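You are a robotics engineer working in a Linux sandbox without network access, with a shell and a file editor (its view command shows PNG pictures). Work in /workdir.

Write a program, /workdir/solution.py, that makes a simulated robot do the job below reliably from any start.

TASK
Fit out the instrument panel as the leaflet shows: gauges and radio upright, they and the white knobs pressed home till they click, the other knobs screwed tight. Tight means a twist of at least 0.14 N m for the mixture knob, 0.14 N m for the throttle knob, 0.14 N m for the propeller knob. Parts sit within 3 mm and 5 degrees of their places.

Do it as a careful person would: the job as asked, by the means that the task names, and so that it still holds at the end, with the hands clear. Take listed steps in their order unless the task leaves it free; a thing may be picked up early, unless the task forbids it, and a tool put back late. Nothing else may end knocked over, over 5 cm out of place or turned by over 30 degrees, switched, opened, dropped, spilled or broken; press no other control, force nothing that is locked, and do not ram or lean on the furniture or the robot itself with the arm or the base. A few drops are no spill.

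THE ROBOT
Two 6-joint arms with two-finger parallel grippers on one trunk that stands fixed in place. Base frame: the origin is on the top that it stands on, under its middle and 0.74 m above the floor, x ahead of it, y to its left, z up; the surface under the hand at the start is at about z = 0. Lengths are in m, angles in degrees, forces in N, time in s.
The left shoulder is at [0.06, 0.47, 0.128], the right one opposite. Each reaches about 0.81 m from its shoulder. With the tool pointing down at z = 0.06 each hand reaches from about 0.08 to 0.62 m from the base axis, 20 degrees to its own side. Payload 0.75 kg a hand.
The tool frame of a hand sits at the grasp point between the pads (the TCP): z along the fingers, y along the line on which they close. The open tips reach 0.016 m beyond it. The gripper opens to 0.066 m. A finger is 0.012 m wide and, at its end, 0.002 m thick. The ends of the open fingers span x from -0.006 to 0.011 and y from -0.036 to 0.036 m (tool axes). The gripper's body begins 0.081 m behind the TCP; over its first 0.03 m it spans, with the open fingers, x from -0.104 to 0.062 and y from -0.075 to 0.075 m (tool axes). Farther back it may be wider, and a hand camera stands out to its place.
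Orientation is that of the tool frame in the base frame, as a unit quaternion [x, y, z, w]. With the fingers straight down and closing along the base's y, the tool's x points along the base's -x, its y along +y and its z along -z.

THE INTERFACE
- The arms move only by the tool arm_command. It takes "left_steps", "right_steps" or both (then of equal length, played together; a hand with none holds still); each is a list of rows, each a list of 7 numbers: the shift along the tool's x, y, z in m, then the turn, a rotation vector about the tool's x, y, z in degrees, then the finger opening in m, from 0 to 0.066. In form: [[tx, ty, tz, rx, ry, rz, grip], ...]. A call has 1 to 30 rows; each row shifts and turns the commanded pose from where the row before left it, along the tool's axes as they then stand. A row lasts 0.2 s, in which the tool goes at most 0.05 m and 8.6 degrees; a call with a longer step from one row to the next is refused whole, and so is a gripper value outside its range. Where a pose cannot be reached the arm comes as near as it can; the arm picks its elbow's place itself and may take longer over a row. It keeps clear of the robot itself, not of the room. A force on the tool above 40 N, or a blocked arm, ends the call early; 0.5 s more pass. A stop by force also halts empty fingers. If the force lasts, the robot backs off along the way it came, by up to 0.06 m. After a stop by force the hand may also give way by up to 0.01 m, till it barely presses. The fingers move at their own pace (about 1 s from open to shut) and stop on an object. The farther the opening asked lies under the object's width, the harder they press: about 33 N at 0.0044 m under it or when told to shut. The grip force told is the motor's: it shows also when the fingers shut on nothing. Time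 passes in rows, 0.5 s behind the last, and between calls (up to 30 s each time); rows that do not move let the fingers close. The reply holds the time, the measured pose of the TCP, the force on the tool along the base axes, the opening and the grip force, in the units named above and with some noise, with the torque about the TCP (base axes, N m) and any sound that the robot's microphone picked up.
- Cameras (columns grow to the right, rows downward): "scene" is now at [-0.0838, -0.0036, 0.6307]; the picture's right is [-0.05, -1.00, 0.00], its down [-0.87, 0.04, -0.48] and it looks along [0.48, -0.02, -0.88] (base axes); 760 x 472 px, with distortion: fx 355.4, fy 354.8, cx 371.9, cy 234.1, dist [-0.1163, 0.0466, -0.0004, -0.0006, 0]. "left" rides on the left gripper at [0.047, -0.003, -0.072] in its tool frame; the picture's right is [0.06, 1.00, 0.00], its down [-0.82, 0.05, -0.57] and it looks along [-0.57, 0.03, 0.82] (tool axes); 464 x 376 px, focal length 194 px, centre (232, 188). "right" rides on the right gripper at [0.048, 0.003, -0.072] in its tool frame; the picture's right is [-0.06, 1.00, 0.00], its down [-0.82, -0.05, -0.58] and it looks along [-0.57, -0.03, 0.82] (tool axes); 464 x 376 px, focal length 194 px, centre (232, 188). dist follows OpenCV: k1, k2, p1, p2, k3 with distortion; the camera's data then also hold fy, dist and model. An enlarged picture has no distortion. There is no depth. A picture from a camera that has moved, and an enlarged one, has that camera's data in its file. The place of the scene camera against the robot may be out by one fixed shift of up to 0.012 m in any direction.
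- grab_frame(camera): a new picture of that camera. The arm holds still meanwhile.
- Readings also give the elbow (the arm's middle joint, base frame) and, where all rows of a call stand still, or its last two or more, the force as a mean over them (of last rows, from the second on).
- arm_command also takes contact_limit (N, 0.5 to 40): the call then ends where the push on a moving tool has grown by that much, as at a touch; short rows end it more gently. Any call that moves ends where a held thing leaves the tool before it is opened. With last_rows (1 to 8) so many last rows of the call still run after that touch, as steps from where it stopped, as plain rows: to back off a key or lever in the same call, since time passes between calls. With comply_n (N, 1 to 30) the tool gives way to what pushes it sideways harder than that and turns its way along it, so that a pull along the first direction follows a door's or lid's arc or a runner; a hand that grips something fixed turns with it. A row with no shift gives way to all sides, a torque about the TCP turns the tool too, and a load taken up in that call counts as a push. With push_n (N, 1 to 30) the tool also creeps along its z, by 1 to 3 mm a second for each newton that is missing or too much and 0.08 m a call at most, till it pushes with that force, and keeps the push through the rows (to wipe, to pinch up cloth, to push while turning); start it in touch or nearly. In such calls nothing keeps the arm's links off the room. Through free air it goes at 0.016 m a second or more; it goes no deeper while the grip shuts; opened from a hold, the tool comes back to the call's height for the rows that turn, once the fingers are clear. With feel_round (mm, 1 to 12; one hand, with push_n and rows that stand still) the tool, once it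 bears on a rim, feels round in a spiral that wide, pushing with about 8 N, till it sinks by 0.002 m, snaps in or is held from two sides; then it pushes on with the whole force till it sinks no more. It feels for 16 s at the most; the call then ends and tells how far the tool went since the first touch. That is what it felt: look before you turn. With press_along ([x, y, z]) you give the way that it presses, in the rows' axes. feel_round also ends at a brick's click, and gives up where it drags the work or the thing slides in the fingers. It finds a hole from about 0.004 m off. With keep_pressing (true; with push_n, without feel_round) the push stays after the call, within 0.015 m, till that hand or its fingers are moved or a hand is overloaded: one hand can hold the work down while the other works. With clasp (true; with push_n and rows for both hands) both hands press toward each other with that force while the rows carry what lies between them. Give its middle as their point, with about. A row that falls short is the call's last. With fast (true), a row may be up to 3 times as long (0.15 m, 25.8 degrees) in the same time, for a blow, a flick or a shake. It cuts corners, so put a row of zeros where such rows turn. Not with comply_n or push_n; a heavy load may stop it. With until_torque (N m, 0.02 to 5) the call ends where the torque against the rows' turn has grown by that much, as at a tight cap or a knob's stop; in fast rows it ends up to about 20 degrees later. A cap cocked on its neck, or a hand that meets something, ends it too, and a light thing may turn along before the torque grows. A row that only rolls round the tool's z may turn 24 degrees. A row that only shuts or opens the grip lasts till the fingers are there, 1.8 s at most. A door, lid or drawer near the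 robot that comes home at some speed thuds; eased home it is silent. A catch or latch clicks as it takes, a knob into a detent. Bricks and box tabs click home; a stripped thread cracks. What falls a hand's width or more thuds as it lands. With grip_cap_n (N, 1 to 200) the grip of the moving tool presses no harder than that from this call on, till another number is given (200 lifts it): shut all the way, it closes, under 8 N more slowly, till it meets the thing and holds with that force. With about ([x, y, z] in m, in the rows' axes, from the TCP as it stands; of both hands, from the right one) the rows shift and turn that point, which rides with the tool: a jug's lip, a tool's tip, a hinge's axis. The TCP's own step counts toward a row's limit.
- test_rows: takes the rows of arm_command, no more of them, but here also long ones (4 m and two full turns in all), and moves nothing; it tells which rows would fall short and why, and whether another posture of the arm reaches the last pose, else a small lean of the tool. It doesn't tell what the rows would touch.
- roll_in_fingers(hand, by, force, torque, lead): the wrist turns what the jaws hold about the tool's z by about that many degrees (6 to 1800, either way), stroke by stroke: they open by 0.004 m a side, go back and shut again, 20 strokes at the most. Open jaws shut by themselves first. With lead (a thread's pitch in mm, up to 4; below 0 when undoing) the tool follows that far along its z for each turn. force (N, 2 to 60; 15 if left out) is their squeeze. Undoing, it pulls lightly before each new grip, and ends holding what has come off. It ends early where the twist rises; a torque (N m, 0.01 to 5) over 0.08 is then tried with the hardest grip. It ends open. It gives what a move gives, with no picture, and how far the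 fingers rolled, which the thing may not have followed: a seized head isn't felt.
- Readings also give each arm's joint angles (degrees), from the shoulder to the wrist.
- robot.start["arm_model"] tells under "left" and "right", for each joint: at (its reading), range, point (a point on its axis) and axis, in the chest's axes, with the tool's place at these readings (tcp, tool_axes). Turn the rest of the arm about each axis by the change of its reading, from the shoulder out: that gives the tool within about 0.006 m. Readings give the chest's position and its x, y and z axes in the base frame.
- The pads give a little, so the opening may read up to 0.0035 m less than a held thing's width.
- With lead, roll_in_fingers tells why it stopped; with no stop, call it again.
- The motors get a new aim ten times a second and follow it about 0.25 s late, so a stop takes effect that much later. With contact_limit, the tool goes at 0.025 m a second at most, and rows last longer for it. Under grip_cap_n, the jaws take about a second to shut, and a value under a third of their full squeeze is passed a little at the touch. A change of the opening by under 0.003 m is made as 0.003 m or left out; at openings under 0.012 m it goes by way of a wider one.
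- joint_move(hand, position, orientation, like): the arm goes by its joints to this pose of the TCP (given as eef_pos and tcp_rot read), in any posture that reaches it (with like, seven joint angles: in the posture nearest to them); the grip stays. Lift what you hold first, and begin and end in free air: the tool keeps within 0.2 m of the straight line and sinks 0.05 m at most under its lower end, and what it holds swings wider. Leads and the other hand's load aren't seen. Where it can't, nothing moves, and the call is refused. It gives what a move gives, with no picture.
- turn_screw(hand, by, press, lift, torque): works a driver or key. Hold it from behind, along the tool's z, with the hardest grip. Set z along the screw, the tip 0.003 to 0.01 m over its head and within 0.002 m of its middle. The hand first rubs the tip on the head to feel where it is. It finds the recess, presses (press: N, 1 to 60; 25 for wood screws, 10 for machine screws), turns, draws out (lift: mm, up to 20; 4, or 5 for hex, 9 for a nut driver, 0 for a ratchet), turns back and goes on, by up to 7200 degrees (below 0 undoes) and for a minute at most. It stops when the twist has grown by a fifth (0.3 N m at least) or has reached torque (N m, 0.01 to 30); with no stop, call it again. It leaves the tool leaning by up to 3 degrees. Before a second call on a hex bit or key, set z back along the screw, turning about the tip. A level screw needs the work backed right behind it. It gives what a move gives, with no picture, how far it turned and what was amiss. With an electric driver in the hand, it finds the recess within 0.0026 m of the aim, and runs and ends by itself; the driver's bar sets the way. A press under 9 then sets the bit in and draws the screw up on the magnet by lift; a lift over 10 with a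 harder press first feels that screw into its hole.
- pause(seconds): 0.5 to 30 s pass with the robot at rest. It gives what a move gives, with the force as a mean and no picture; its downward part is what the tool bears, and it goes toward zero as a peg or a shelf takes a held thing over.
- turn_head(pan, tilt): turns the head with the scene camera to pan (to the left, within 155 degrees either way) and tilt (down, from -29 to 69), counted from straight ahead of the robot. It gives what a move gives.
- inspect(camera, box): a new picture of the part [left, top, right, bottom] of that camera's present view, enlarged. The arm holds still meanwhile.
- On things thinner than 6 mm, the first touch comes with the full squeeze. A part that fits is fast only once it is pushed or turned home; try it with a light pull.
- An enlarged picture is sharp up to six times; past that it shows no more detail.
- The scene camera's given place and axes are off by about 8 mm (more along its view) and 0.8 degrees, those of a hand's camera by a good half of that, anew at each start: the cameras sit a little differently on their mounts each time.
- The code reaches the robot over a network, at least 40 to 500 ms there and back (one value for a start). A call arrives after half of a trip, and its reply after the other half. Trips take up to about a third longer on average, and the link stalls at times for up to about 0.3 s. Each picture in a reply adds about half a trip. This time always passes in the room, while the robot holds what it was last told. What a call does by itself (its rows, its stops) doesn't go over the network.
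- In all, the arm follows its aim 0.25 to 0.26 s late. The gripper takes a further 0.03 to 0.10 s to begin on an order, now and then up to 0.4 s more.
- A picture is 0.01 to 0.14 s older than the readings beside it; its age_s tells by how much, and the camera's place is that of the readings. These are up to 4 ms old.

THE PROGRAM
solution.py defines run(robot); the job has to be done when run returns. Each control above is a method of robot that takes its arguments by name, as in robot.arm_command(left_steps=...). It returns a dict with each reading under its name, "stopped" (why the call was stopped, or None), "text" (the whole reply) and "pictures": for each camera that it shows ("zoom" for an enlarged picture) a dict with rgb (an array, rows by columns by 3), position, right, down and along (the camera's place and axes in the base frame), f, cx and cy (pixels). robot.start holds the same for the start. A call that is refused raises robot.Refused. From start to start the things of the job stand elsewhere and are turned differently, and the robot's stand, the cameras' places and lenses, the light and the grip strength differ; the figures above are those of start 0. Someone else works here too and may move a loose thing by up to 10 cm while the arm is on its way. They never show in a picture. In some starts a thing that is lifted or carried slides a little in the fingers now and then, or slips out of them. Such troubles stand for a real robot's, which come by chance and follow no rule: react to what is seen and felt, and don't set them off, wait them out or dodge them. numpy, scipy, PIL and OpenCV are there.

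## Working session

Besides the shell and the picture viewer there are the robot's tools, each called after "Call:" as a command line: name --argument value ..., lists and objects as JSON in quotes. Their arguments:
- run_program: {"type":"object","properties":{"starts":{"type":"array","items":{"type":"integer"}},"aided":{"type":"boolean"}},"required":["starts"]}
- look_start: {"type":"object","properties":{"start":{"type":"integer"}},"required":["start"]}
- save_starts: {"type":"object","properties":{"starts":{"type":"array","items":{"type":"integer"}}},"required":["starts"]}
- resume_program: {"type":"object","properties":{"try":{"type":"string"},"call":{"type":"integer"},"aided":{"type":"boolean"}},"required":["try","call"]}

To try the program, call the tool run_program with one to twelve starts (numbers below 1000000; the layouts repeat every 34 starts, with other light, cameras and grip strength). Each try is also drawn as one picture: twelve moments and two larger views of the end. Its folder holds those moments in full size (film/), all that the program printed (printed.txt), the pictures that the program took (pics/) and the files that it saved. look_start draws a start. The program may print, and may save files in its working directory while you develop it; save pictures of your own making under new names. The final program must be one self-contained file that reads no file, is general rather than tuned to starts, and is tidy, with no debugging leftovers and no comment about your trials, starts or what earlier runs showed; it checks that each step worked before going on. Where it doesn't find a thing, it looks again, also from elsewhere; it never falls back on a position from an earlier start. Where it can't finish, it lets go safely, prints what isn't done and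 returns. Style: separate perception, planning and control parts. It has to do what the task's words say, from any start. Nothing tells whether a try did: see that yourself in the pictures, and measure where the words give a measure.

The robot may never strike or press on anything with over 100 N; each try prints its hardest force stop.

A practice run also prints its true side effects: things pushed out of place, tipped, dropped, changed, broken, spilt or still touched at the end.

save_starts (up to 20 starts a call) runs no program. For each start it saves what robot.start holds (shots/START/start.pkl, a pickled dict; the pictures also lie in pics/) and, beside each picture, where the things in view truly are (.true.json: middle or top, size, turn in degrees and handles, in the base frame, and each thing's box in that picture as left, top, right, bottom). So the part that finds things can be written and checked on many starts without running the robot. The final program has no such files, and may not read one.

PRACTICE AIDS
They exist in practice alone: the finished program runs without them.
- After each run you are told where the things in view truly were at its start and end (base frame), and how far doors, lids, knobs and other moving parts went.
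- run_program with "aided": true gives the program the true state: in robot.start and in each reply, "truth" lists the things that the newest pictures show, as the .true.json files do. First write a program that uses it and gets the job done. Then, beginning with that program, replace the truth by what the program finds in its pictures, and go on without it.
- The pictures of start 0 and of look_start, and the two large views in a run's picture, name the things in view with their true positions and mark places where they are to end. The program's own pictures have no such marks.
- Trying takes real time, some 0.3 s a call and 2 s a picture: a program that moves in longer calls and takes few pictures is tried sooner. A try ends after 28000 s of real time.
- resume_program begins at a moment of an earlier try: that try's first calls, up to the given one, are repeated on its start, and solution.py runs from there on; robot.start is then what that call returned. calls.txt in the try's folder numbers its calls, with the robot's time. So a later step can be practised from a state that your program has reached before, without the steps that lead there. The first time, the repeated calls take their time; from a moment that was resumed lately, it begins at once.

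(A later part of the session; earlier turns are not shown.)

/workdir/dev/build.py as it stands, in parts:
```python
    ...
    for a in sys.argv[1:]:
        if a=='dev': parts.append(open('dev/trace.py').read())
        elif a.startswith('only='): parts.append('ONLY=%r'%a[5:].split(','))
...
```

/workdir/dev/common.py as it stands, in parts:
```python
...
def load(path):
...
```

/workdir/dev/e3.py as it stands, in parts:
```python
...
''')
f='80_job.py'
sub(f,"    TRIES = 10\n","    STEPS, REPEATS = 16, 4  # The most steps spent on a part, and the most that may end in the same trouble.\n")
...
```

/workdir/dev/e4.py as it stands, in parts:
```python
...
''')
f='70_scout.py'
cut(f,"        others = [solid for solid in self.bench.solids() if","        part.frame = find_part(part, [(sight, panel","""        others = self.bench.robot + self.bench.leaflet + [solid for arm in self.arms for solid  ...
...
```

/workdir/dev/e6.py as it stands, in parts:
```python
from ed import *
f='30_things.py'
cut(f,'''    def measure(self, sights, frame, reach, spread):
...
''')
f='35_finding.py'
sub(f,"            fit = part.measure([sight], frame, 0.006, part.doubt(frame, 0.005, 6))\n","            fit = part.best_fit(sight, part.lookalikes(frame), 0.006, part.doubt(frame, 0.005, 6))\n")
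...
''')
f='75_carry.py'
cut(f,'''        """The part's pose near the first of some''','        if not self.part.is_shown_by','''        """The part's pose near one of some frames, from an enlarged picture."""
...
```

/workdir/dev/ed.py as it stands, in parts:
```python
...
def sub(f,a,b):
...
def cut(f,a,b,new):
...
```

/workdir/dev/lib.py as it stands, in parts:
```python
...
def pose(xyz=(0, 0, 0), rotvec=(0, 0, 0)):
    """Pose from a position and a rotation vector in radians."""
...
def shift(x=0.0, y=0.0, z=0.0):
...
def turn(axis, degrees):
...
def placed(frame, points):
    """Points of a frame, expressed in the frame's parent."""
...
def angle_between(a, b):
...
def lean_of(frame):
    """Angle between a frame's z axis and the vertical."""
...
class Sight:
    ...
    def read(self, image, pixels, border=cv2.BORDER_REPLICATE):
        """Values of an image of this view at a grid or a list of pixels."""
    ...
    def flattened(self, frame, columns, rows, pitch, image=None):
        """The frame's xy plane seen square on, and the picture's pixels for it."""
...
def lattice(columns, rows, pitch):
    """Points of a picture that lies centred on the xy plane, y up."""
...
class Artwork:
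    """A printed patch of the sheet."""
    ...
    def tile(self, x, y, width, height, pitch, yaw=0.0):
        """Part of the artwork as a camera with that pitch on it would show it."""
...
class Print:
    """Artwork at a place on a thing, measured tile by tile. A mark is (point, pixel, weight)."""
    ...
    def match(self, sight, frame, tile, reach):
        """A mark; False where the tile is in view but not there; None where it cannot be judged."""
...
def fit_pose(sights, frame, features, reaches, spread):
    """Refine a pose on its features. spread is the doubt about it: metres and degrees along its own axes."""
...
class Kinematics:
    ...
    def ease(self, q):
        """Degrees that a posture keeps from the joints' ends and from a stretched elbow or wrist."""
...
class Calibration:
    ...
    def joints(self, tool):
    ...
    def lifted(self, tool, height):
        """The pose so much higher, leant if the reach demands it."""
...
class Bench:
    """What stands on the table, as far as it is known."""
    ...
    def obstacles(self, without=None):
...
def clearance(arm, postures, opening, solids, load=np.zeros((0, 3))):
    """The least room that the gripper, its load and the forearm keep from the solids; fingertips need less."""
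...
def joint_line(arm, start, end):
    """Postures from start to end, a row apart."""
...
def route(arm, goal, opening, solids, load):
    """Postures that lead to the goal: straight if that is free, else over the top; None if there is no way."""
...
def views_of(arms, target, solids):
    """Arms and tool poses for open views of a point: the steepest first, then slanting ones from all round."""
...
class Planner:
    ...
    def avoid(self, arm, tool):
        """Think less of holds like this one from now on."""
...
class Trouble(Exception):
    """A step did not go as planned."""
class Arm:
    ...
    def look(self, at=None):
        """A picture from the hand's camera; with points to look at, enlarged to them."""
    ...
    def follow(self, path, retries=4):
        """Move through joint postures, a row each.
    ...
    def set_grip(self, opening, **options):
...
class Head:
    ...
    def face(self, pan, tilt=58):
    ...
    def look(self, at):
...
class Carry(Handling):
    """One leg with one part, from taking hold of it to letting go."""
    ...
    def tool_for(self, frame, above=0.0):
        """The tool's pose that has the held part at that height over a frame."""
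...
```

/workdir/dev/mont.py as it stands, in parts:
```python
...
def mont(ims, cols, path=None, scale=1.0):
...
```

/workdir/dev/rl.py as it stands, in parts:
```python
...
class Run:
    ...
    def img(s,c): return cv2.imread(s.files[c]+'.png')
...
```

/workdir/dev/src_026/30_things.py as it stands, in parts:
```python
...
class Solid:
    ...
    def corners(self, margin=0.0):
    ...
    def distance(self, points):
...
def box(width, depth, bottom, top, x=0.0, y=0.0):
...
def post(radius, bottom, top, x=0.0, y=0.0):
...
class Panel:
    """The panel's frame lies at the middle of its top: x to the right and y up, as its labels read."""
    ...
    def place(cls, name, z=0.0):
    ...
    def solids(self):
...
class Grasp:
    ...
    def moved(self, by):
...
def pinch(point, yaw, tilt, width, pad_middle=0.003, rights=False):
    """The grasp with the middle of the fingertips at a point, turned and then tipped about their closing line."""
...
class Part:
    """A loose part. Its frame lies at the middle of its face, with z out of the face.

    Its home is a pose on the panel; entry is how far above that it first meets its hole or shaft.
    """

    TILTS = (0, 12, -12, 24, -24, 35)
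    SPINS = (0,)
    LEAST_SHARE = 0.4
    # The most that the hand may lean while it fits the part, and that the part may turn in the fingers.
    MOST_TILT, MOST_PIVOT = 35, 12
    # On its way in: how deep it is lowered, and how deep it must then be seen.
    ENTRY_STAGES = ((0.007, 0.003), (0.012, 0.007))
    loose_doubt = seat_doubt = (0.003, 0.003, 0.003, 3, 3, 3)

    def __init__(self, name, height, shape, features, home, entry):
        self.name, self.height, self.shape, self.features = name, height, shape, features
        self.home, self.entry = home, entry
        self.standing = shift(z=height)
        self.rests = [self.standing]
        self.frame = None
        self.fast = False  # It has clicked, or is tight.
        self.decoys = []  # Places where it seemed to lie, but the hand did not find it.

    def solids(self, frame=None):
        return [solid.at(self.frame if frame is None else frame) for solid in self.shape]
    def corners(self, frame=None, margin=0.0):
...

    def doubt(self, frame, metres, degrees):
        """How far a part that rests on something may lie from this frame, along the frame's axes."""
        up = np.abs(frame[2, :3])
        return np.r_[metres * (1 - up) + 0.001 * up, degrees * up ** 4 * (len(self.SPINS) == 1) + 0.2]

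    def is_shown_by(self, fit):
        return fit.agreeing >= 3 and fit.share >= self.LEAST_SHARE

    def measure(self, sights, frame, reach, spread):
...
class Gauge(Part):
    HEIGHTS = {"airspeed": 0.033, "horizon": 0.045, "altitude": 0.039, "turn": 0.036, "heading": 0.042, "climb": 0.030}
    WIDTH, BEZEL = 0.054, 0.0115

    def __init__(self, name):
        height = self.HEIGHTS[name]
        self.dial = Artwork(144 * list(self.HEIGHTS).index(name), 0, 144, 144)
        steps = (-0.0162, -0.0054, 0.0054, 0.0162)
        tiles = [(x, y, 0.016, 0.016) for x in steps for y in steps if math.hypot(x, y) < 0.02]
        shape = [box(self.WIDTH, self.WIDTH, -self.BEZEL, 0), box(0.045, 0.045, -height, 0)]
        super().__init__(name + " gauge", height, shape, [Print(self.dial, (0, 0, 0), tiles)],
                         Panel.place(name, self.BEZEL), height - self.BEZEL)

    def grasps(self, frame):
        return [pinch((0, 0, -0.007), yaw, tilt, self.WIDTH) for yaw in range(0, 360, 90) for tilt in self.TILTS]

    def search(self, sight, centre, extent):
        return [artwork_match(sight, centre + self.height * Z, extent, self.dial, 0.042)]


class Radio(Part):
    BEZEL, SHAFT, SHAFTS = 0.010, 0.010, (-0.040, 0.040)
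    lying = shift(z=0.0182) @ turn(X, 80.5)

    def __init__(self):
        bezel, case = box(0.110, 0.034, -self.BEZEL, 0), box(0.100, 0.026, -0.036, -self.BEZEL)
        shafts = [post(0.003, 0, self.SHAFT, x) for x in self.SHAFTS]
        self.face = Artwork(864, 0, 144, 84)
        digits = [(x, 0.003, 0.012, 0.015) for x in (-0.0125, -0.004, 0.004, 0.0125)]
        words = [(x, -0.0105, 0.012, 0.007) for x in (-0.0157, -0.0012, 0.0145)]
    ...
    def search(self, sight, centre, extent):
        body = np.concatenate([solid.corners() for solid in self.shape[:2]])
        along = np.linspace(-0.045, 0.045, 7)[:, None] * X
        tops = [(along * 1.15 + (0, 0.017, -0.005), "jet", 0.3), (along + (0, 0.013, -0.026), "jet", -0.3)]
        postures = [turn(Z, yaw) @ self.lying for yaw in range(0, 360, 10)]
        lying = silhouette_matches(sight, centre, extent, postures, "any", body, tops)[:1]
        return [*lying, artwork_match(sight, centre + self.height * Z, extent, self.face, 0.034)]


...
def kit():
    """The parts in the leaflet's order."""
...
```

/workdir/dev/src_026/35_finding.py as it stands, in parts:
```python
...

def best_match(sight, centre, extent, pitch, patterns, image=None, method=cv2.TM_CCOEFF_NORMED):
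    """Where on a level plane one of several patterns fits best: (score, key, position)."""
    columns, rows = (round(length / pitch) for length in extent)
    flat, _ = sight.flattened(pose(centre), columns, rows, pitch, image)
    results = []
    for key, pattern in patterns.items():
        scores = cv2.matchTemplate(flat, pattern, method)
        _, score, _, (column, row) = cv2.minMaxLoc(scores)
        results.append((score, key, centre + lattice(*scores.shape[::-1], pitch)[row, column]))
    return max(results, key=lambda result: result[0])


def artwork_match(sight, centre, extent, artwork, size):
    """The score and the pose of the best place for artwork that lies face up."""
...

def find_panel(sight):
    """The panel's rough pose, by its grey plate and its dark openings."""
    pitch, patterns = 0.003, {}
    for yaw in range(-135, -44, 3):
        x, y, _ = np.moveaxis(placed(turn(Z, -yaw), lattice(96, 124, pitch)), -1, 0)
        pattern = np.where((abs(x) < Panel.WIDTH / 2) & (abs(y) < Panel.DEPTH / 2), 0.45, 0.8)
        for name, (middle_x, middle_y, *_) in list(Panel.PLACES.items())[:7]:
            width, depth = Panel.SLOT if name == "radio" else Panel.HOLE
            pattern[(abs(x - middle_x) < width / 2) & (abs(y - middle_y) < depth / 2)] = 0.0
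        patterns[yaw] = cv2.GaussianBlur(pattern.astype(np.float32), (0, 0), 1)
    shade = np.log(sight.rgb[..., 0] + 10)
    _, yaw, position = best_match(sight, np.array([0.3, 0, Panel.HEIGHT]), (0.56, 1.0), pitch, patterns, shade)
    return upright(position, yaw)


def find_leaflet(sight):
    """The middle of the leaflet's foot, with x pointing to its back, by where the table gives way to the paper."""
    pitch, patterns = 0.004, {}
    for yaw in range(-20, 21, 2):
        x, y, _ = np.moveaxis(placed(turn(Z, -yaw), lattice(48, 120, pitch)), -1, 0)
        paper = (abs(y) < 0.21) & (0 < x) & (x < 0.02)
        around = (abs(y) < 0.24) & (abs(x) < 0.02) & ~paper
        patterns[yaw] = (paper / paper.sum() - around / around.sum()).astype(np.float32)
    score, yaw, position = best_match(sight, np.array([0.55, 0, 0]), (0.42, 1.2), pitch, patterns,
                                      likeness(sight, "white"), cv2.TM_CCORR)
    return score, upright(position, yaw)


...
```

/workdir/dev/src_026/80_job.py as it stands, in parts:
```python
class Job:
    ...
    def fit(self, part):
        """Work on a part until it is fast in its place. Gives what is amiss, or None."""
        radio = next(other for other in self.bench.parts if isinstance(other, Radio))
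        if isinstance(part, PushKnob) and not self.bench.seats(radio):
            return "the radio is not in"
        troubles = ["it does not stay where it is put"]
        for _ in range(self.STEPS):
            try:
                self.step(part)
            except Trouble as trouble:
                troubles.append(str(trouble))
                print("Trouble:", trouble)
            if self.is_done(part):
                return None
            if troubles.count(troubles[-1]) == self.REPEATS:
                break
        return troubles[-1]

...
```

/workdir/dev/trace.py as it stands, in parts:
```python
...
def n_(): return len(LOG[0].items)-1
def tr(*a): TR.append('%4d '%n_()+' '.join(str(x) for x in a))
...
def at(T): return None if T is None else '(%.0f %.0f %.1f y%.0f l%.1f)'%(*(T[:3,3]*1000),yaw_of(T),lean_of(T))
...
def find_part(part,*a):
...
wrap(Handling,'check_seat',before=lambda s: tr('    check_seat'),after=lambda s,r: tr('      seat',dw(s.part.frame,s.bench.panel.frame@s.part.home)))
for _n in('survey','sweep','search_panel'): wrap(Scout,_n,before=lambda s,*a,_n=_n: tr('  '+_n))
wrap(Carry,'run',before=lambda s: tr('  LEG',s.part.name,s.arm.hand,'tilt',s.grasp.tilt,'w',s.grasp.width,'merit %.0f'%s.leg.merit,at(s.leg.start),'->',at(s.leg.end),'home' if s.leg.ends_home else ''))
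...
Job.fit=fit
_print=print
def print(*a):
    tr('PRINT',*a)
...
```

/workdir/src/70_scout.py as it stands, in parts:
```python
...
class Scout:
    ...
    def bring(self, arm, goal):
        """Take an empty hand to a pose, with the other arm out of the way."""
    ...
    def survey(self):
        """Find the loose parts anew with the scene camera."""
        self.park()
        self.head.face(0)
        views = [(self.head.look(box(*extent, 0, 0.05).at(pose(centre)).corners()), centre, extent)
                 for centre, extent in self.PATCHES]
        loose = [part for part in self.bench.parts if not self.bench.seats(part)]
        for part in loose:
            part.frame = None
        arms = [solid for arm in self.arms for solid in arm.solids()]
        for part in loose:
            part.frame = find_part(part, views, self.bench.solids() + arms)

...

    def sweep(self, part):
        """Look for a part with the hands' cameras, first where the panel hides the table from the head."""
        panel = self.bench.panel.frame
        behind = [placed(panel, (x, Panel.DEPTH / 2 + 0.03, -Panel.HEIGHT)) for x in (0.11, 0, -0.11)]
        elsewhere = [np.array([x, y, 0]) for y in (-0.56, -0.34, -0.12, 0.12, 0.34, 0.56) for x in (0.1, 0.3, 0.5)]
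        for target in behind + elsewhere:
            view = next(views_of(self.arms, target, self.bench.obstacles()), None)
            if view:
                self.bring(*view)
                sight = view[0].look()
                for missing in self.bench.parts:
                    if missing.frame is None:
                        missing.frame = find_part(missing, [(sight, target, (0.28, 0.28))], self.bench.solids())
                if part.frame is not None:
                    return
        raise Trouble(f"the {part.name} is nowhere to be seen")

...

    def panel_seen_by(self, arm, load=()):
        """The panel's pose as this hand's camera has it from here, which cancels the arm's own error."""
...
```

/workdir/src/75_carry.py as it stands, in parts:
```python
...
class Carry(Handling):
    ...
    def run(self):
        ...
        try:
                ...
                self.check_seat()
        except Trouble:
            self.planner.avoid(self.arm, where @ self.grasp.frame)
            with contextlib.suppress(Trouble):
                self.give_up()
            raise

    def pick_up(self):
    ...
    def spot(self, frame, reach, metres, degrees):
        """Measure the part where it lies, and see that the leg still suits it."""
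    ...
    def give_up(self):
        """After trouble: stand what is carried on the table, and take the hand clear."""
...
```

View /workdir/tmp/m.png

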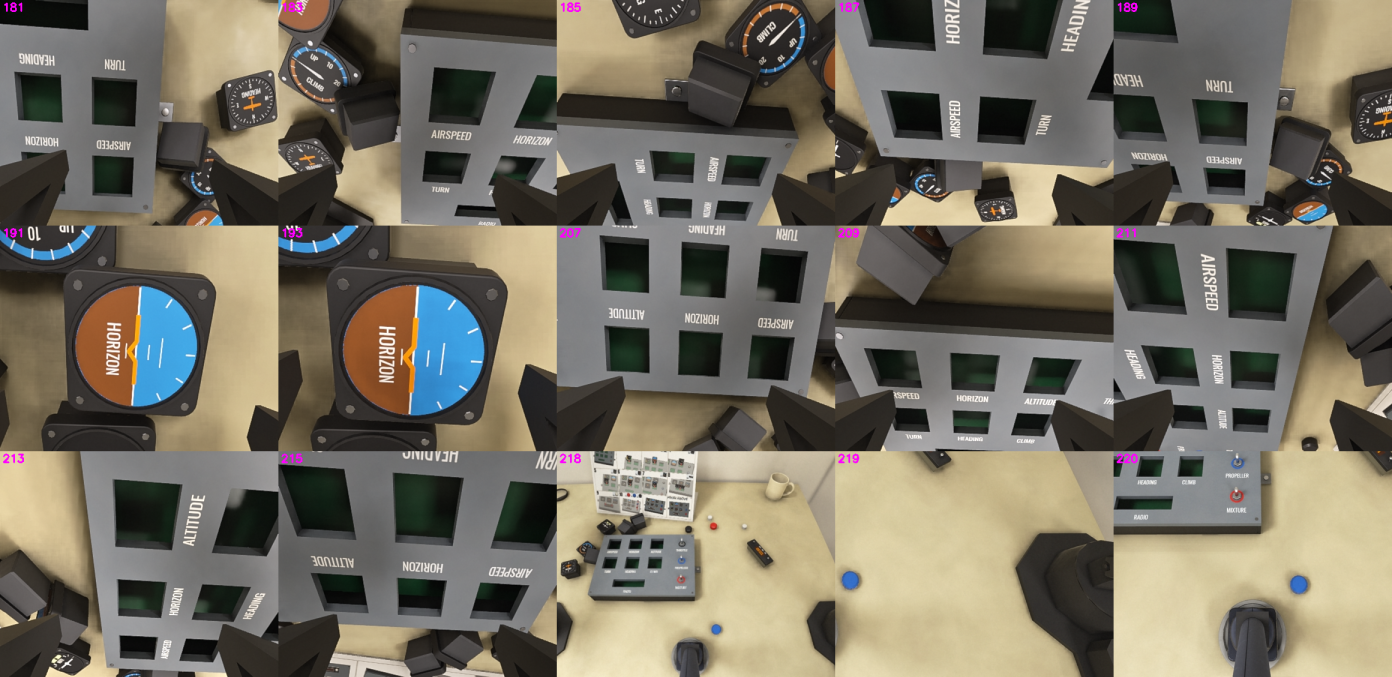

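```bash
cd /workdir/dev; rm -rf src_027; cp -r ../src src_027; python3 - <<'E'
from ed import *
f='35_finding.py'
cut(f,'def best_match','def find_panel','''def best_match(sight, plane, extent, pitch, patterns, image=None, method=cv2.TM_CCOEFF_NORMED):
    """Where on a frame's xy plane one of several patterns fits best: (score, key, position)."""
    columns, rows = (round(length / pitch) for length in extent)
    flat, _ = sight.flattened(plane, columns, rows, pitch, image)
    results = []
    for key, pattern in patterns.items():
        scores = cv2.matchTemplate(flat, pattern, method)
        _, score, _, (column, row) = cv2.minMaxLoc(scores)
        results.append((score, key, placed(plane, lattice(*scores.shape[::-1], pitch)[row, column])))
    return max(results, key=lambda result: result[0])


def face_match(sight, centre, extent, part, facing=np.eye(4)):
    """The score and the pose of the best place, level with centre, for a part's face that looks along a frame's z."""
    pitch, size, ray = 0.0015, part.FACE_SIZE, centre - sight.frame[:3, 3]
    patterns = {yaw: part.face.tile(0, 0, size, size, pitch, yaw) for yaw in range(0, 360, 10)}
    # The face's axes as the camera throws them on the level plane.
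    plane = pose(centre)
    plane[:3, :2] = facing[:3, :2] - np.outer(ray / ray[2], facing[2, :2])
    score, yaw, position = best_match(sight, plane, np.add(extent, size), pitch, patterns)
    return score, pose(position) @ facing @ turn(Z, yaw)


''')
sub(f,'best_match(sight, np.array([0.3, 0, Panel.HEIGHT]),','best_match(sight, shift(0.3, 0, Panel.HEIGHT),')
sub(f,'best_match(sight, np.array([0.55, 0, 0]), (0.42, 1.2), pitch, patterns,\n                                      likeness','best_match(sight, shift(0.55), (0.42, 1.2), pitch, patterns,\n                                      likeness')
s=open('src/'+f).read().rstrip('\n')+'''


def find_askew(part, sight, centres):
    """The pose of a part that lies anyhow near one of some points and shows its face, or None."""
    facings = [np.eye(4)] + [turn(Z, yaw) @ turn(X, lean) for lean, step in ((28, 60), (55, 30), (80, 20))
                             for yaw in range(0, 360, step)]
    matches = [face_match(sight, centre, (0.1, 0.1), part, facing) for centre in centres for facing in facings
               if angle_between(facing[:3, 2], sight.frame[:3, 3] - centre) < 65]
    prints, fits = [feature for feature in part.features if isinstance(feature, Print)], []
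    for _, frame in sorted(matches, key=lambda match: -match[0])[:8]:
        for spread in (0.01, 0.003):
            fit = fit_pose([sight], frame, prints, (0.004, 0.002, 0.001), (spread,) * 3 + (1000 * spread,) * 3)
            frame = fit.frame
        if fit.agreeing >= 5 and fit.share > 0.65:
            fits.append(fit)
    return max(fits, key=lambda fit: fit.agreeing).frame if fits else None
'''
open('src/'+f,'w').write(s)
f='30_things.py'
sub(f,'''        self.decoys = []  # Places where it seemed to lie, but the hand did not find it.
''','''        self.decoys = []  # Places where it seemed to lie, but the hand did not find it.
        self.lost_at = None  # Where it went missing.
''')
sub(f,'''    SPINS = (0,)
    LEAST_SHARE = 0.4
''','''    SPINS = (0,)
    FACE_SIZE = None  # The size of the square of artwork by which it is found.
    LEAST_SHARE = 0.4
''')
cut(f,'    def doubt(self','    def is_shown_by','''    def doubt(self, frame, metres, degrees):
        """How far the part may lie from this frame, along the frame's axes; the table takes away some of its freedom."""
        rest, up = self.rest(frame), np.abs(frame[2, :3])
        if self.FACE_SIZE and (angle_between(rest[2, :3], frame[2, :3]) > 2 or frame[2, 3] > rest[2, 3] + 0.005):
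            return np.repeat((metres, degrees), 3)
        return np.r_[metres * (1 - up) + 0.001 * up, degrees * up ** 4 * (len(self.SPINS) == 1) + 0.2]

''')
cut(f,'    WIDTH, BEZEL = 0.054','class Radio','''    WIDTH, CASE, BEZEL, FACE_SIZE = 0.054, 0.045, 0.0115, 0.042

    def __init__(self, name):
        height = self.HEIGHTS[name]
        self.face = Artwork(144 * list(self.HEIGHTS).index(name), 0, 144, 144)
        steps = (-0.0162, -0.0054, 0.0054, 0.0162)
        tiles = [(x, y, 0.016, 0.016) for x in steps for y in steps if math.hypot(x, y) < 0.02]
        shape = [box(self.WIDTH, self.WIDTH, -self.BEZEL, 0), box(self.CASE, self.CASE, -height, 0)]
        super().__init__(name + " gauge", height, shape, [Print(self.face, (0, 0, 0), tiles)],
                         Panel.place(name, self.BEZEL), height - self.BEZEL)
        tipped = turn(X, math.degrees(math.atan2(height - self.BEZEL, (self.WIDTH - self.CASE) / 2)))
        lying = shift(z=-self.corners(tipped)[:, 2].min()) @ tipped
        self.rests += [lying @ turn(Z, spin) for spin in range(0, 360, 90)]

    def grasps(self, frame):
        """It is held by its bezel; lying, with the camera before its face."""
        if lean_of(frame) < 45:
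            return [pinch((0, 0, -0.007), yaw, tilt, self.WIDTH) for yaw in range(0, 360, 90) for tilt in self.TILTS]
        upper_side = max((turn(Z, spin) for spin in range(0, 360, 90)), key=lambda spin: (frame @ spin)[2, 1])
        return [pinch((0, -0.003, -0.0075), 90, tilt, self.WIDTH, rights=tilt < 50).moved(upper_side)
                for tilt in (32, 40, 48, 64, 80)]

    def search(self, sight, centre, extent):
        return [face_match(sight, centre + self.height * Z, extent, self)]


''')
sub(f,'BEZEL, SHAFT, SHAFTS = 0.010, 0.010, (-0.040, 0.040)','BEZEL, SHAFT, SHAFTS, FACE_SIZE = 0.010, 0.010, (-0.040, 0.040), 0.034')
sub(f,'artwork_match(sight, centre + self.height * Z, extent, self.face, 0.034)','face_match(sight, centre + self.height * Z, extent, self)')
f='70_scout.py'
sub(f,'''        for part in loose:
            part.frame = None
        arms''','''        for part in loose:
            if part.frame is not None:
                part.frame, part.lost_at = None, part.frame[:3, 3]
        arms''')
cut(f,'    def sweep(','    def panel_seen_by','''    def look_round(self, part):
        """Look for a part with the hands' cameras round the spot where it went missing; it may have tumbled."""
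        if part.lost_at is None:
            return
        spot, part.lost_at = part.lost_at * (1, 1, 0), None
        centres = spot + lattice(3, 3, 0.08).reshape(-1, 3)
        centres[:, 2] = 0.033 + Panel.HEIGHT * (self.bench.panel.solids()[0].distance(centres + 0.01 * Z) < 0)
        views = views_of(self.arms, spot + 0.04 * Z, self.bench.obstacles() + [post(0.1, 0, 0.1, *spot[:2])])
        for arm, tool in itertools.islice(views, 5 if part.FACE_SIZE else 1):
            with contextlib.suppress(Trouble):
                self.bring(arm, tool)
                sight = arm.look(post(0.13, 0.02, 0.06, *spot[:2]).corners())
                part.frame = find_askew(part, sight, centres) if part.FACE_SIZE else None
                if part.frame is None:
                    part.frame = find_part(part, [(sight, spot, (0.26, 0.26))], self.bench.solids())
                if part.frame is not None:
                    return

    def sweep(self, part):
        """Look for a part with the hands' cameras, first where the panel and the arms hide the table from the head."""
        panel = self.bench.panel.frame
        hidden = [placed(panel, (x, Panel.DEPTH / 2 + 0.03, -Panel.HEIGHT)) for x in (0.11, 0, -0.11)]
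        hidden += [np.array([0.14, y, 0]) for y in (0.6, -0.6)]
        elsewhere = [np.array([x, panel[1, 3] + y, 0]) for y in (-0.44, -0.22, 0, 0.22, 0.44) for x in (0.1, 0.3, 0.5)]
        for target in [spot for spot in hidden if abs(spot[1] - panel[1, 3]) < 0.6] + elsewhere:
            for arm, tool in itertools.islice(views_of(self.arms, target, self.bench.obstacles()), 1):
                with contextlib.suppress(Trouble):
                    self.bring(arm, tool)
                    sight = arm.look()
                    for missing in self.bench.parts:
                        if missing.frame is None:
                            missing.frame = find_part(missing, [(sight, target, (0.28, 0.28))], self.bench.solids())
            if part.frame is not None:
                return

    def locate(self, part):
        for search in (self.look_round, lambda _: self.survey(), self.search_panel, self.sweep):
            if part.frame is None:
                search(part)
        if part.frame is None:
            raise Trouble(f"the {part.name} is nowhere to be seen")

''')
f='75_carry.py'
sub(f,'''        except Trouble:
            self.planner.avoid(self.arm, where @ self.grasp.frame)
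            with contextlib.suppress(Trouble):
                self.give_up()
            raise
''','''        except Exception:
            self.planner.avoid(self.arm, where @ self.grasp.frame)
            with contextlib.suppress(Trouble):
                self.give_up()
            if self.part.frame is None and not self.on_panel:
                self.part.lost_at = self.arm.tool[:3, 3]
            raise
''')
f='80_job.py'
sub(f,'''            except Trouble as trouble:
                troubles''','''            except Exception as trouble:
                troubles''')
sub('dev/trace.py',"for _n in('survey','sweep','search_panel')","for _n in('survey','sweep','search_panel','look_round')")
sub('dev/trace.py',"_print=print\n","""_step=Job.step
def step(self,part):
    try: return _step(self,part)
    except Trouble: raise
    except Exception: _print(traceback.format_exc()[-900:]); raise
Job.step=step
_fa=find_askew
def find_askew(part,*a):
    r=_fa(part,*a); T=[t for t in (LOG[0].items[-1][2].get('truth') or []) if t['name'].split()[0]==part.name.split()[0] and 'radio knob'!=t['name']]
    tr('    askew',part.name,at(r),'truth',(T[0]['centre'],T[0]['yaw'],T[0]['tilt']) if T else ''); return r
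_print=print
""")
E
python3 build.py
cat > t_ask.py <<'E'
from rl import *
import time
K={p.name.split()[0]:p for p in kit()}
cases={'027_start11':[('horizon',range(72,84)),('turn',range(118,129)),('heading',[263]),('radio',[280]),('altitude',[101]),('heading',[146])],'027_start2':[('altitude',range(85,96)),('horizon',range(207,216)),('radio',range(267,278)),('climb',[139])]}
for n,cs in cases.items():
    R=Run(n); P=pickle.loads(list(pickle.load(open(R.dir+'/states.pkl','rb')).values())[0])['panel'] if pickle.load(open(R.dir+'/states.pkl','rb')) else None
    for name,calls in cs:
        for c in calls:
            if c not in R.files or 'hand' not in R.S.get(c,{}): continue
            T=[t for t in R.L[c][2].get('truth') or [] if t['name'].split()[0]==name and t['name']!='radio knob']
            if not T: print(n,c,name,'not in view'); continue
            t=T[0]; s=R.sight(c); spot=np.r_[np.array(t['centre'][:2])+(0.035,-0.03),0]
            centres=spot+lattice(3,3,0.08).reshape(-1,3); centres[:,2]=0.033+0.051*(t['centre'][2]>0.05)
            t0=time.time(); f=find_askew(K[name],s,centres)
            print(n[4:],c,name,t['centre'],t['tilt'],'->',None if f is None else (placed(f,(0,0,-K[name].height/2)).round(3),round(lean_of(f)),round(math.degrees(math.atan2(f[1,2],f[0,2])))),'%.1fs'%(time.time()-t0),flush=True)
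E
python3 t_ask.py
```

```text
start11 72 horizon [0.218, 0.14, 0.077] 82 -> None 8.4s
start11 75 horizon [0.218, 0.14, 0.077] 82 -> None 7.2s
start11 77 horizon [0.218, 0.14, 0.077] 82 -> (array([0.216, 0.152, 0.077]), 82, 6) 7.9s
start11 80 horizon [0.218, 0.14, 0.077] 82 -> None 7.4s
start11 83 horizon [0.218, 0.14, 0.077] 82 -> None 7.9s
start11 118 turn [0.374, 0.247, 0.025] 79 -> None 8.7s
start11 120 turn [0.374, 0.247, 0.025] 79 -> None 9.0s
start11 122 turn [0.374, 0.247, 0.025] 79 -> None 8.7s
start11 125 turn [0.374, 0.247, 0.025] 79 -> None 8.4s
start11 128 turn [0.374, 0.247, 0.025] 79 -> None 8.5s
start11 263 heading [0.294, 0.137, 0.073] 0 -> (array([0.292, 0.15 , 0.072]), 0, -5) 10.9s
start11 280 radio [0.267, 0.025, 0.075] 0 -> (array([0.267, 0.038, 0.068]), 1, 72) 9.7s
start11 101 altitude [0.46, 0.153, 0.02] 0 -> None 10.0s
start11 146 heading [0.238, 0.308, 0.021] 0 -> None 10.1s
start2 85 altitude [0.494, 0.205, 0.025] 80 -> None 10.4s
start2 87 altitude [0.494, 0.205, 0.025] 80 -> None 9.4s
start2 89 altitude [0.494, 0.205, 0.025] 80 -> None 10.1s
start2 92 altitude [0.494, 0.205, 0.025] 80 -> None 9.3s
start2 95 altitude [0.494, 0.205, 0.025] 80 -> None 8.8s
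start2 207 horizon [0.458, 0.246, 0.025] 82 -> None 10.5s
start2 209 horizon [0.458, 0.246, 0.025] 82 -> None 10.3s
start2 211 horizon [0.458, 0.246, 0.025] 82 -> None 9.8s
start2 213 horizon [0.458, 0.246, 0.025] 82 -> None 9.7s
start2 215 horizon [0.458, 0.246, 0.025] 82 -> None 9.3s
start2 267 radio [0.212, 0.192, 0.063] 14 -> (array([0.198, 0.197, 0.056]), 14, -88) 9.7s
start2 269 radio [0.212, 0.192, 0.063] 14 -> (array([0.196, 0.197, 0.055]), 15, -87) 8.7s
start2 271 radio [0.212, 0.192, 0.063] 14 -> (array([0.198, 0.197, 0.056]), 15, -89) 8.6s
start2 274 radio [0.212, 0.192, 0.063] 14 -> (array([0.197, 0.198, 0.057]), 15, -85) 8.8s
start2 277 radio [0.212, 0.192, 0.063] 14 -> (array([0.198, 0.197, 0.056]), 14, -88) 8.3s
start2 139 climb [0.358, 0.378, 0.015] 0 -> None 9.4s
```

```bash
cd /workdir/dev; python3 - <<'E'
from rl import *
A=Run('027_start11'); B=Run('027_start2'); ims=[]
for R,cs in((A,[72,75,77,80,83,118,120,122,125,128,101,146]),(B,[85,87,89,92,95,139])):
    for c in cs: i=R.img(c); cv2.putText(i,str(c),(4,18),0,0.6,(255,0,255),2); ims.append(i)
mont(ims,6,'/workdir/tmp/m.png',0.5)
E
```

```text
(no output)
```

View /workdir/tmp/m.png

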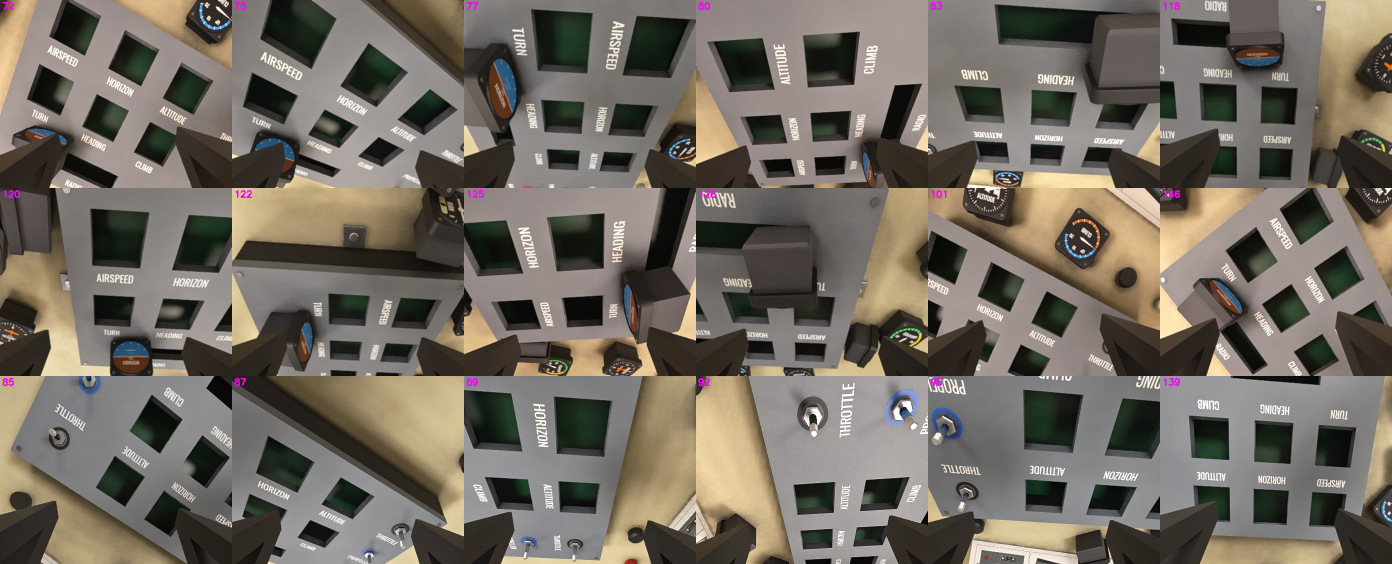

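```bash
cd /workdir/dev; cat > sab.py <<'E'
# sabotage: drop each gauge / the radio once, tipped
SAB={}; _co=Carry.carry_over
def carry_over(s,frame,above):
    if s.part.name in SAB or isinstance(s.part,Knob): return _co(s,frame,above)
    SAB[s.part.name]=1; arm=s.arm; B=s.bench
    rng=np.random.default_rng(int(abs(B.panel.frame[1,3])*1e5)%1000+len(SAB))
    goal=arm.calibration.lifted(s.tool_for(frame),above); solids=B.obstacles(s.part)+[Bench.CLUTTER]; load=s.part.corners(s.held)
    path=route(arm,arm.calibration.joints(goal),arm.grip,solids,load)
    k=int(rng.integers(len(path)//3,len(path)+1)); arm.follow(path[:max(k,1)])
    for _ in range(40):
        a=rng.uniform(0,6.28); t=turn((math.cos(a),math.sin(a),0),rng.uniform(25,50))@arm.tool; t[:3,3]=arm.tool[:3,3]+0.012*Z
        q=arm.calibration.joints(t)
        if arm.kinematics.ease(q)>3 and abs(q-arm.q).max()<70 and clearance(arm,[q],0.066,solids,load)>0.005: arm.follow(joint_line(arm,arm.q,q)); break
    arm.set_grip(s.grasp.opening); arm.set_grip(0); _print(n_(),'DROP',s.part.name,arm.tool[:3,3].round(3))
    raise Trouble('sabotage')
Carry.carry_over=carry_over
E
python3 build.py dev only=airspeed,horizon,altitude,turn,heading,climb,radio sab.py
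```

```text
(no output)
```

Call:
run_program --starts '[17,4]' --aided true

```text
start 17: the program ran to its end; ended at 1413 s after 772 calls; force stops 3, the hardest at 44 N; side effects: none; picture: runs/028_start17/film.png
truly, at the start (base frame, m): airspeed gauge middle [0.272, 0.488, 0.017], turned -109.0 degrees; altitude gauge middle [0.468, 0.494, 0.02], turned 162.0 degrees; turn gauge middle [0.267, 0.394, 0.018], turned -10.0 degrees; heading gauge middle [0.379, 0.463, 0.021], turned 106.0 degrees; climb gauge middle [0.015, 0.256, 0.015], turned 41.0 degrees; radio module middle [0.369, -0.186, 0.016], turned 1.0 degrees; radio knob middle [0.442, -0.031, 0.007], turned -49.0 degrees; radio knob middle [0.396, -0.136, 0.007], turned -161.0 degrees; mixture knob middle [0.051, -0.224, 0.01], turned -147.0 degrees; throttle knob middle [0.254, -0.079, 0.01], turned -83.0 degrees; propeller knob middle [0.184, -0.273, 0.01], turned -92.0 degrees; mug middle [0.69, -0.41, 0.048], turned -110.0 degrees
truly, at the end (base frame, m): airspeed gauge middle [0.366, 0.268, 0.047], turned -90.0 degrees; horizon gauge middle [0.485, 0.44, 0.025], turned -97.0 degrees; altitude gauge middle [0.366, 0.116, 0.044], turned -90.0 degrees; turn gauge middle [0.288, 0.268, 0.045], turned -90.0 degrees; heading gauge middle [0.288, 0.192, 0.042], turned -90.0 degrees; climb gauge middle [0.288, 0.116, 0.048], turned -89.0 degrees; radio module middle [0.212, 0.192, 0.049], turned -90.0 degrees; radio knob middle [0.442, -0.031, 0.007], turned -49.0 degrees; radio knob middle [0.396, -0.136, 0.007], turned -161.0 degrees; mixture knob middle [0.051, -0.224, 0.01], turned -147.0 degrees; throttle knob middle [0.254, -0.079, 0.01], turned -83.0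 degrees; propeller knob middle [0.184, -0.273, 0.01], turned -92.0 degrees
50 DROP airspeed gauge [0.356 0.381 0.126]
54 Trouble: sabotage
126 DROP horizon gauge [0.405 0.425 0.16 ]
130 Trouble: sabotage
193 Trouble: the horizon gauge is nowhere to be seen
245 Trouble: the horizon gauge is nowhere to be seen
297 Trouble: the horizon gauge is nowhere to be seen
349 Trouble: the horizon gauge is nowhere to be seen
349 Not done: the horizon gauge: the horizon gauge is nowhere to be seen
365 DROP altitude gauge [0.442 0.203 0.141]
369 Trouble: sabotage
465 DROP turn gauge [0.295 0.276 0.141]
469 Trouble: sabotage
517 DROP heading gauge [0.371 0.309 0.182]
521 Trouble: sabotage
537 Trouble: the left hand has run into something
549 Trouble: the left hand has run into something
612 DROP climb gauge [0.182 0.118 0.131]
616 Trouble: sabotage
684 DROP radio [ 0.378 -0.189  0.127]
688 Trouble: sabotage
697 Trouble: the radio lies otherwise than it seemed

start 4: the program ran to its end; ended at 1700 s after 876 calls; force stops 2, the hardest at 40 N; side effects: none; picture: runs/028_start4/film.png
truly, at the start (base frame, m): airspeed gauge middle [0.382, 0.288, 0.017], turned 134.0 degrees; horizon gauge middle [0.223, 0.311, 0.023], turned 70.0 degrees; altitude gauge middle [0.413, 0.455, 0.02], turned -32.0 degrees; turn gauge middle [0.545, 0.312, 0.018], turned -26.0 degrees; heading gauge middle [0.279, 0.456, 0.021], turned -145.0 degrees; climb gauge middle [0.108, 0.28, 0.015], turned -80.0 degrees; radio module middle [0.196, -0.347, 0.016], turned 83.0 degrees; radio knob middle [0.394, -0.17, 0.007], turned 45.0 degrees; radio knob middle [0.312, -0.225, 0.007], turned -78.0 degrees; mixture knob middle [0.451, -0.098, 0.01], turned -129.0 degrees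; throttle knob middle [0.479, -0.15, 0.01], turned 23.0 degrees; propeller knob middle [0.178, -0.189, 0.01], turned -165.0 degrees; leaflet middle [0.633, -0.001, 0.133], turned -83.0 degrees
truly, at the end (base frame, m): airspeed gauge middle [0.384, 0.252, 0.017], turned 72.0 degrees; horizon gauge middle [0.366, 0.092, 0.041], turned -90.0 degrees; altitude gauge middle [0.366, 0.016, 0.044], turned -90.0 degrees; turn gauge middle [0.288, 0.168, 0.045], turned -90.0 degrees; heading gauge middle [0.288, 0.092, 0.042], turned -90.0 degrees; climb gauge middle [0.286, -0.026, 0.067], turned 150.0 degrees; radio module middle [0.212, 0.092, 0.049], turned -90.0 degrees; radio knob middle [0.394, -0.17, 0.007], turned 45.0 degrees; radio knob middle [0.312, -0.225, 0.007], turned -78.0 degrees; mixture knob middle [0.451, -0.098, 0.01], turned -129.0 degrees; throttle knob middle [0.479, -0.15, 0.01], turned 23.0 degrees; propeller knob middle [0.178, -0.189, 0.01], turned -165.0 degrees
51 DROP airspeed gauge [0.372 0.161 0.126]
55 Trouble: sabotage
116 Trouble: the airspeed gauge is nowhere to be seen
167 Trouble: the airspeed gauge is nowhere to be seen
218 Trouble: the airspeed gauge is nowhere to be seen
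269 Trouble: the airspeed gauge is nowhere to be seen
269 Not done: the airspeed gauge: the airspeed gauge is nowhere to be seen
285 DROP horizon gauge [0.305 0.202 0.153]
289 Trouble: sabotage
339 DROP altitude gauge [0.461 0.313 0.155]
343 Trouble: sabotage
354 Trouble: the altitude gauge is not where the hand expects it
433 DROP turn gauge [0.481 0.241 0.127]
437 Trouble: sabotage
505 DROP heading gauge [0.307 0.113 0.143]
509 Trouble: sabotage
556 DROP climb gauge [0.245 0.047 0.139]
560 Trouble: sabotage
624 Trouble: the climb gauge is nowhere to be seen
675 Trouble: the climb gauge is nowhere to be seen
726 Trouble: the climb gauge is nowhere to be seen
777 Trouble: the climb gauge is nowhere to be seen
777 Not done: the climb gauge: the climb gauge is nowhere to be seen
792 DROP radio [ 0.23  -0.343  0.13 ]
796 Trouble: sabotage
805 Trouble: the radio lies otherwise than it seemed
```

```bash
cd /workdir/dev; for r in 028_start17 028_start4; do echo $r; grep -E "DROP|askew|LEG|PART" ../runs/$r/trace.txt | cut -c1-150 | sed 's/  */ /g'; done
```

```text
028_start17
 36 PART airspeed gauge call 36 t=77 real 82
 36 LEG airspeed gauge left tilt 0 w 0.054 merit 27 (278 478 33.2 y-109 l0.0) -> (372 259 62.5 y-90 l0.0) home
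 56 askew airspeed gauge (336 373 32.5 y-96 l1.3) truth ([0.329, 0.381, 0.017], -96.0, 0)
 56 LEG airspeed gauge left tilt 0 w 0.054 merit 23 (336 373 32.5 y-96 l1.3) -> (372 259 62.5 y-90 l0.0) home
 93 PART horizon gauge call 93 t=142 real 149
 112 LEG horizon gauge left tilt 24 w 0.054 merit 24 (116 595 43.9 y4 l0.0) -> (372 183 62.5 y-90 l0.0) home
 132 askew horizon gauge None truth ([0.468, 0.435, 0.025], -88.0, 82)
 134 askew horizon gauge None truth ([0.468, 0.435, 0.025], -88.0, 82)
 137 askew horizon gauge None truth ([0.468, 0.435, 0.025], -88.0, 82)
 139 askew horizon gauge None truth ([0.468, 0.435, 0.025], -88.0, 82)
 141 askew horizon gauge None truth ([0.468, 0.435, 0.025], -88.0, 82)
 349 PART altitude gauge call 349 t=776 real 731
 349 LEG altitude gauge left tilt 0 w 0.054 merit 27 (479 493 39.1 y180 l0.0) -> (372 107 62.5 y-90 l0.0) home
 371 askew altitude gauge None truth ([0.465, 0.171, 0.025], -164.0, 80)
 373 askew altitude gauge None truth ([0.465, 0.171, 0.025], -164.0, 80)
 375 askew altitude gauge None truth ([0.465, 0.171, 0.025], -164.0, 80)
 377 askew altitude gauge (453 157 27.2 y-163 l80.0) truth ([0.465, 0.171, 0.025], -164.0, 80)
 377 LEG altitude gauge left tilt 80 w 0.054 merit 22 (453 157 27.2 y-163 l80.0) -> (480 120 28.5 y60 l80.7) 
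 398 LEG altitude gauge left tilt 48 w 0.054 merit 20 (480 120 28.5 y60 l80.7) -> (480 280 39.0 y-120 l0.0) 
 418 LEG altitude gauge left tilt 0 w 0.054 merit 27 (480 280 39.0 y-120 l0.0) -> (372 107 62.5 y-90 l0.0) home
 450 PART turn gauge call 450 t=934 real 874
 450 LEG turn gauge left tilt 0 w 0.054 merit 27 (267 386 35.9 y-6 l0.0) -> (294 259 62.5 y-90 l0.0) home
 471 askew turn gauge (309 244 87.7 y174 l6.4) truth ([0.303, 0.252, 0.07], 175.0, 0)
 471 LEG turn gauge left tilt 0 w 0.054 merit 27 (309 244 87.7 y174 l6.4) -> (294 259 62.5 y-90 l0.0) home
 503 PART heading gauge call 503 t=1000 real 929
 503 LEG heading gauge left tilt 0 w 0.054 merit 27 (385 454 42.1 y109 l0.1) -> (294 183 62.5 y-90 l0.0) home
 523 askew heading gauge None truth ([0.421, 0.442, 0.021], -5.0, 0)
 525 askew heading gauge None truth ([0.421, 0.442, 0.021], -5.0, 0)
 525 LEG heading gauge left tilt 0 w 0.054 merit 27 (428 433 41.6 y-5 l0.0) -> (294 183 62.5 y-90 l0.0) home
 537 LEG heading gauge left tilt 0 w 0.054 merit 27 (427 433 40.9 y-5 l0.0) -> (294 183 62.5 y-90 l0.0) home
 549 LEG heading gauge left tilt 0 w 0.054 merit 25 (428 433 41.0 y-5 l0.1) -> (294 183 62.5 y-90 l0.0) home
 597 PART climb gauge call 597 t=1130 real 1037
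 597 LEG climb gauge left tilt 0 w 0.054 merit 27 (22 246 30.0 y41 l0.0) -> (294 107 62.5 y-90 l0.0) home
 620 askew climb gauge None truth ([0.027, 0.086, 0.015], 112.0, 0)
 624 askew climb gauge None truth ([0.027, 0.086, 0.015], 112.0, 0)
 626 askew climb gauge (35 78 29.8 y112 l0.2) truth ([0.027, 0.086, 0.015], 112.0, 0)
 626 LEG climb gauge left tilt 24 w 0.054 merit 21 (35 78 29.8 y112 l0.2) -> (294 107 62.5 y-90 l0.0) home
 667 PART radio call 667 t=1249 real 1143
 667 LEG radio right tilt 32 w 0.006 merit 25 (375 -208 17.7 y1 l80.4) -> (320 -160 36.0 y-30 l0.0) 
 690 askew radio None truth ([0.323, -0.132, 0.016], -14.0, 80)
 690 LEG radio right tilt 48 w 0.006 merit 18 (332 -129 18.0 y166 l80.5) -> (320 -120 36.0 y-120 l0.0) 
 697 LEG radio left tilt 48 w 0.006 merit 16 (332 -129 16.5 y-15 l80.0) -> (320 -120 36.0 y-120 l0.0) 
 719 LEG radio right tilt 0 w 0.034 merit 31 (320 -120 36.0 y-120 l0.0) -> (240 -120 36.0 y150 l0.0) 
 740 LEG radio left tilt 24 w 0.034 merit 23 (240 -120 36.0 y150 l0.0) -> (218 183 61.0 y-90 l0.0) home
028_start4
 36 PART airspeed gauge call 36 t=79 real 85
 36 LEG airspeed gauge left tilt 0 w 0.054 merit 27 (382 282 33.1 y134 l0.1) -> (368 163 62.5 y-90 l0.0) home
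 57 askew airspeed gauge None truth ([0.384, 0.252, 0.017], 72.0, 180)
 59 askew airspeed gauge None truth ([0.384, 0.252, 0.017], 72.0, 180)
 61 askew airspeed gauge None truth ([0.384, 0.252, 0.017], 72.0, 180)
 63 askew airspeed gauge None truth ([0.384, 0.252, 0.017], 72.0, 180)
 65 askew airspeed gauge None truth ([0.384, 0.252, 0.017], 72.0, 180)
 269 PART horizon gauge call 269 t=635 real 593
 269 LEG horizon gauge left tilt 0 w 0.054 merit 27 (223 304 45.3 y70 l0.1) -> (368 87 62.5 y-90 l0.0) home
 291 askew horizon gauge (356 185 96.5 y-45 l0.5) truth ([0.354, 0.19, 0.075], -45.0, 0)
 291 LEG horizon gauge left tilt 0 w 0.054 merit 27 (356 185 96.5 y-45 l0.5) -> (368 87 62.5 y-90 l0.0) home
 326 PART altitude gauge call 326 t=704 real 652
 326 LEG altitude gauge left tilt -12 w 0.054 merit 25 (412 449 39.2 y-31 l0.1) -> (369 11 62.5 y-90 l0.0) home
 345 askew altitude gauge None truth ([0.502, 0.396, 0.025], -54.0, 80)
 347 askew altitude gauge (522 402 37.7 y-61 l56.4) truth ([0.502, 0.396, 0.025], -54.0, 80)
 347 LEG altitude gauge left tilt 40 w 0.054 merit 20 (522 402 37.7 y-61 l56.4) -> (480 400 39.0 y-30 l0.0) 
 356 askew altitude gauge None truth ([0.502, 0.396, 0.025], -54.0, 80)
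 358 askew altitude gauge None truth ([0.502, 0.396, 0.025], -54.0, 80)
 361 askew altitude gauge (519 404 28.9 y-54 l80.1) truth ([0.502, 0.396, 0.025], -54.0, 80)
 361 LEG altitude gauge left tilt 40 w 0.054 merit 22 (519 404 28.9 y-54 l80.1) -> (480 400 39.0 y150 l0.0) 
 382 LEG altitude gauge left tilt 0 w 0.054 merit 25 (480 400 39.0 y150 l0.0) -> (369 11 62.5 y-90 l0.0) home
 417 PART turn gauge call 417 t=868 real 806
 417 LEG turn gauge left tilt 0 w 0.054 merit 27 (544 307 36.1 y-26 l0.0) -> (290 162 62.5 y-90 l0.0) home
 439 askew turn gauge (512 267 36.2 y-17 l1.9) truth ([0.51, 0.272, 0.018], -17.0, 0)
 439 LEG turn gauge left tilt 24 w 0.054 merit 23 (512 267 36.2 y-17 l1.9) -> (290 162 62.5 y-90 l0.0) home
 490 PART heading gauge call 490 t=952 real 877
 490 LEG heading gauge left tilt 0 w 0.054 merit 27 (278 450 42.1 y-145 l0.0) -> (290 86 62.5 y-90 l0.0) home
 511 askew heading gauge (327 123 104.4 y-92 l0.9) truth ([0.325, 0.129, 0.084], -92.0, 0)
 511 LEG heading gauge left tilt 0 w 0.054 merit 27 (327 123 104.4 y-92 l0.9) -> (290 86 62.5 y-90 l0.0) home
 543 PART climb gauge call 543 t=1018 real 934
 543 LEG climb gauge left tilt 0 w 0.054 merit 27 (108 273 30.0 y-80 l0.0) -> (291 10 62.5 y-90 l0.0) home
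 563 askew climb gauge None truth ([0.286, -0.026, 0.067], 150.0, 180)
 566 askew climb gauge None truth ([0.286, -0.026, 0.067], 150.0, 180)
 568 askew climb gauge None truth ([0.286, -0.026, 0.067], 150.0, 180)
 571 askew climb gauge None truth ([0.286, -0.026, 0.067], 150.0, 180)
 573 askew climb gauge None truth ([0.286, -0.026, 0.067], 150.0, 180)
 777 PART radio call 777 t=1541 real 1373
 777 LEG radio right tilt 48 w 0.006 merit 25 (212 -354 18.4 y83 l80.5) -> (212 -354 36.0 y0 l0.0) 
 798 askew radio None truth ([0.144, -0.326, 0.016], -13.0, 80)
 798 LEG radio right tilt 48 w 0.006 merit 19 (158 -326 18.6 y161 l80.5) -> (160 -280 36.0 y0 l0.0) 
 805 LEG radio right tilt 48 w 0.006 merit 17 (151 -320 18.1 y-13 l80.3) -> (151 -320 36.0 y120 l0.0) 
 825 LEG radio right tilt -24 w 0.034 merit 23 (151 -320 36.0 y120 l0.0) -> (214 86 61.0 y-90 l0.0) home
```

```bash
cd /workdir/dev; python3 build.py dev
```

```text
(no output)
```

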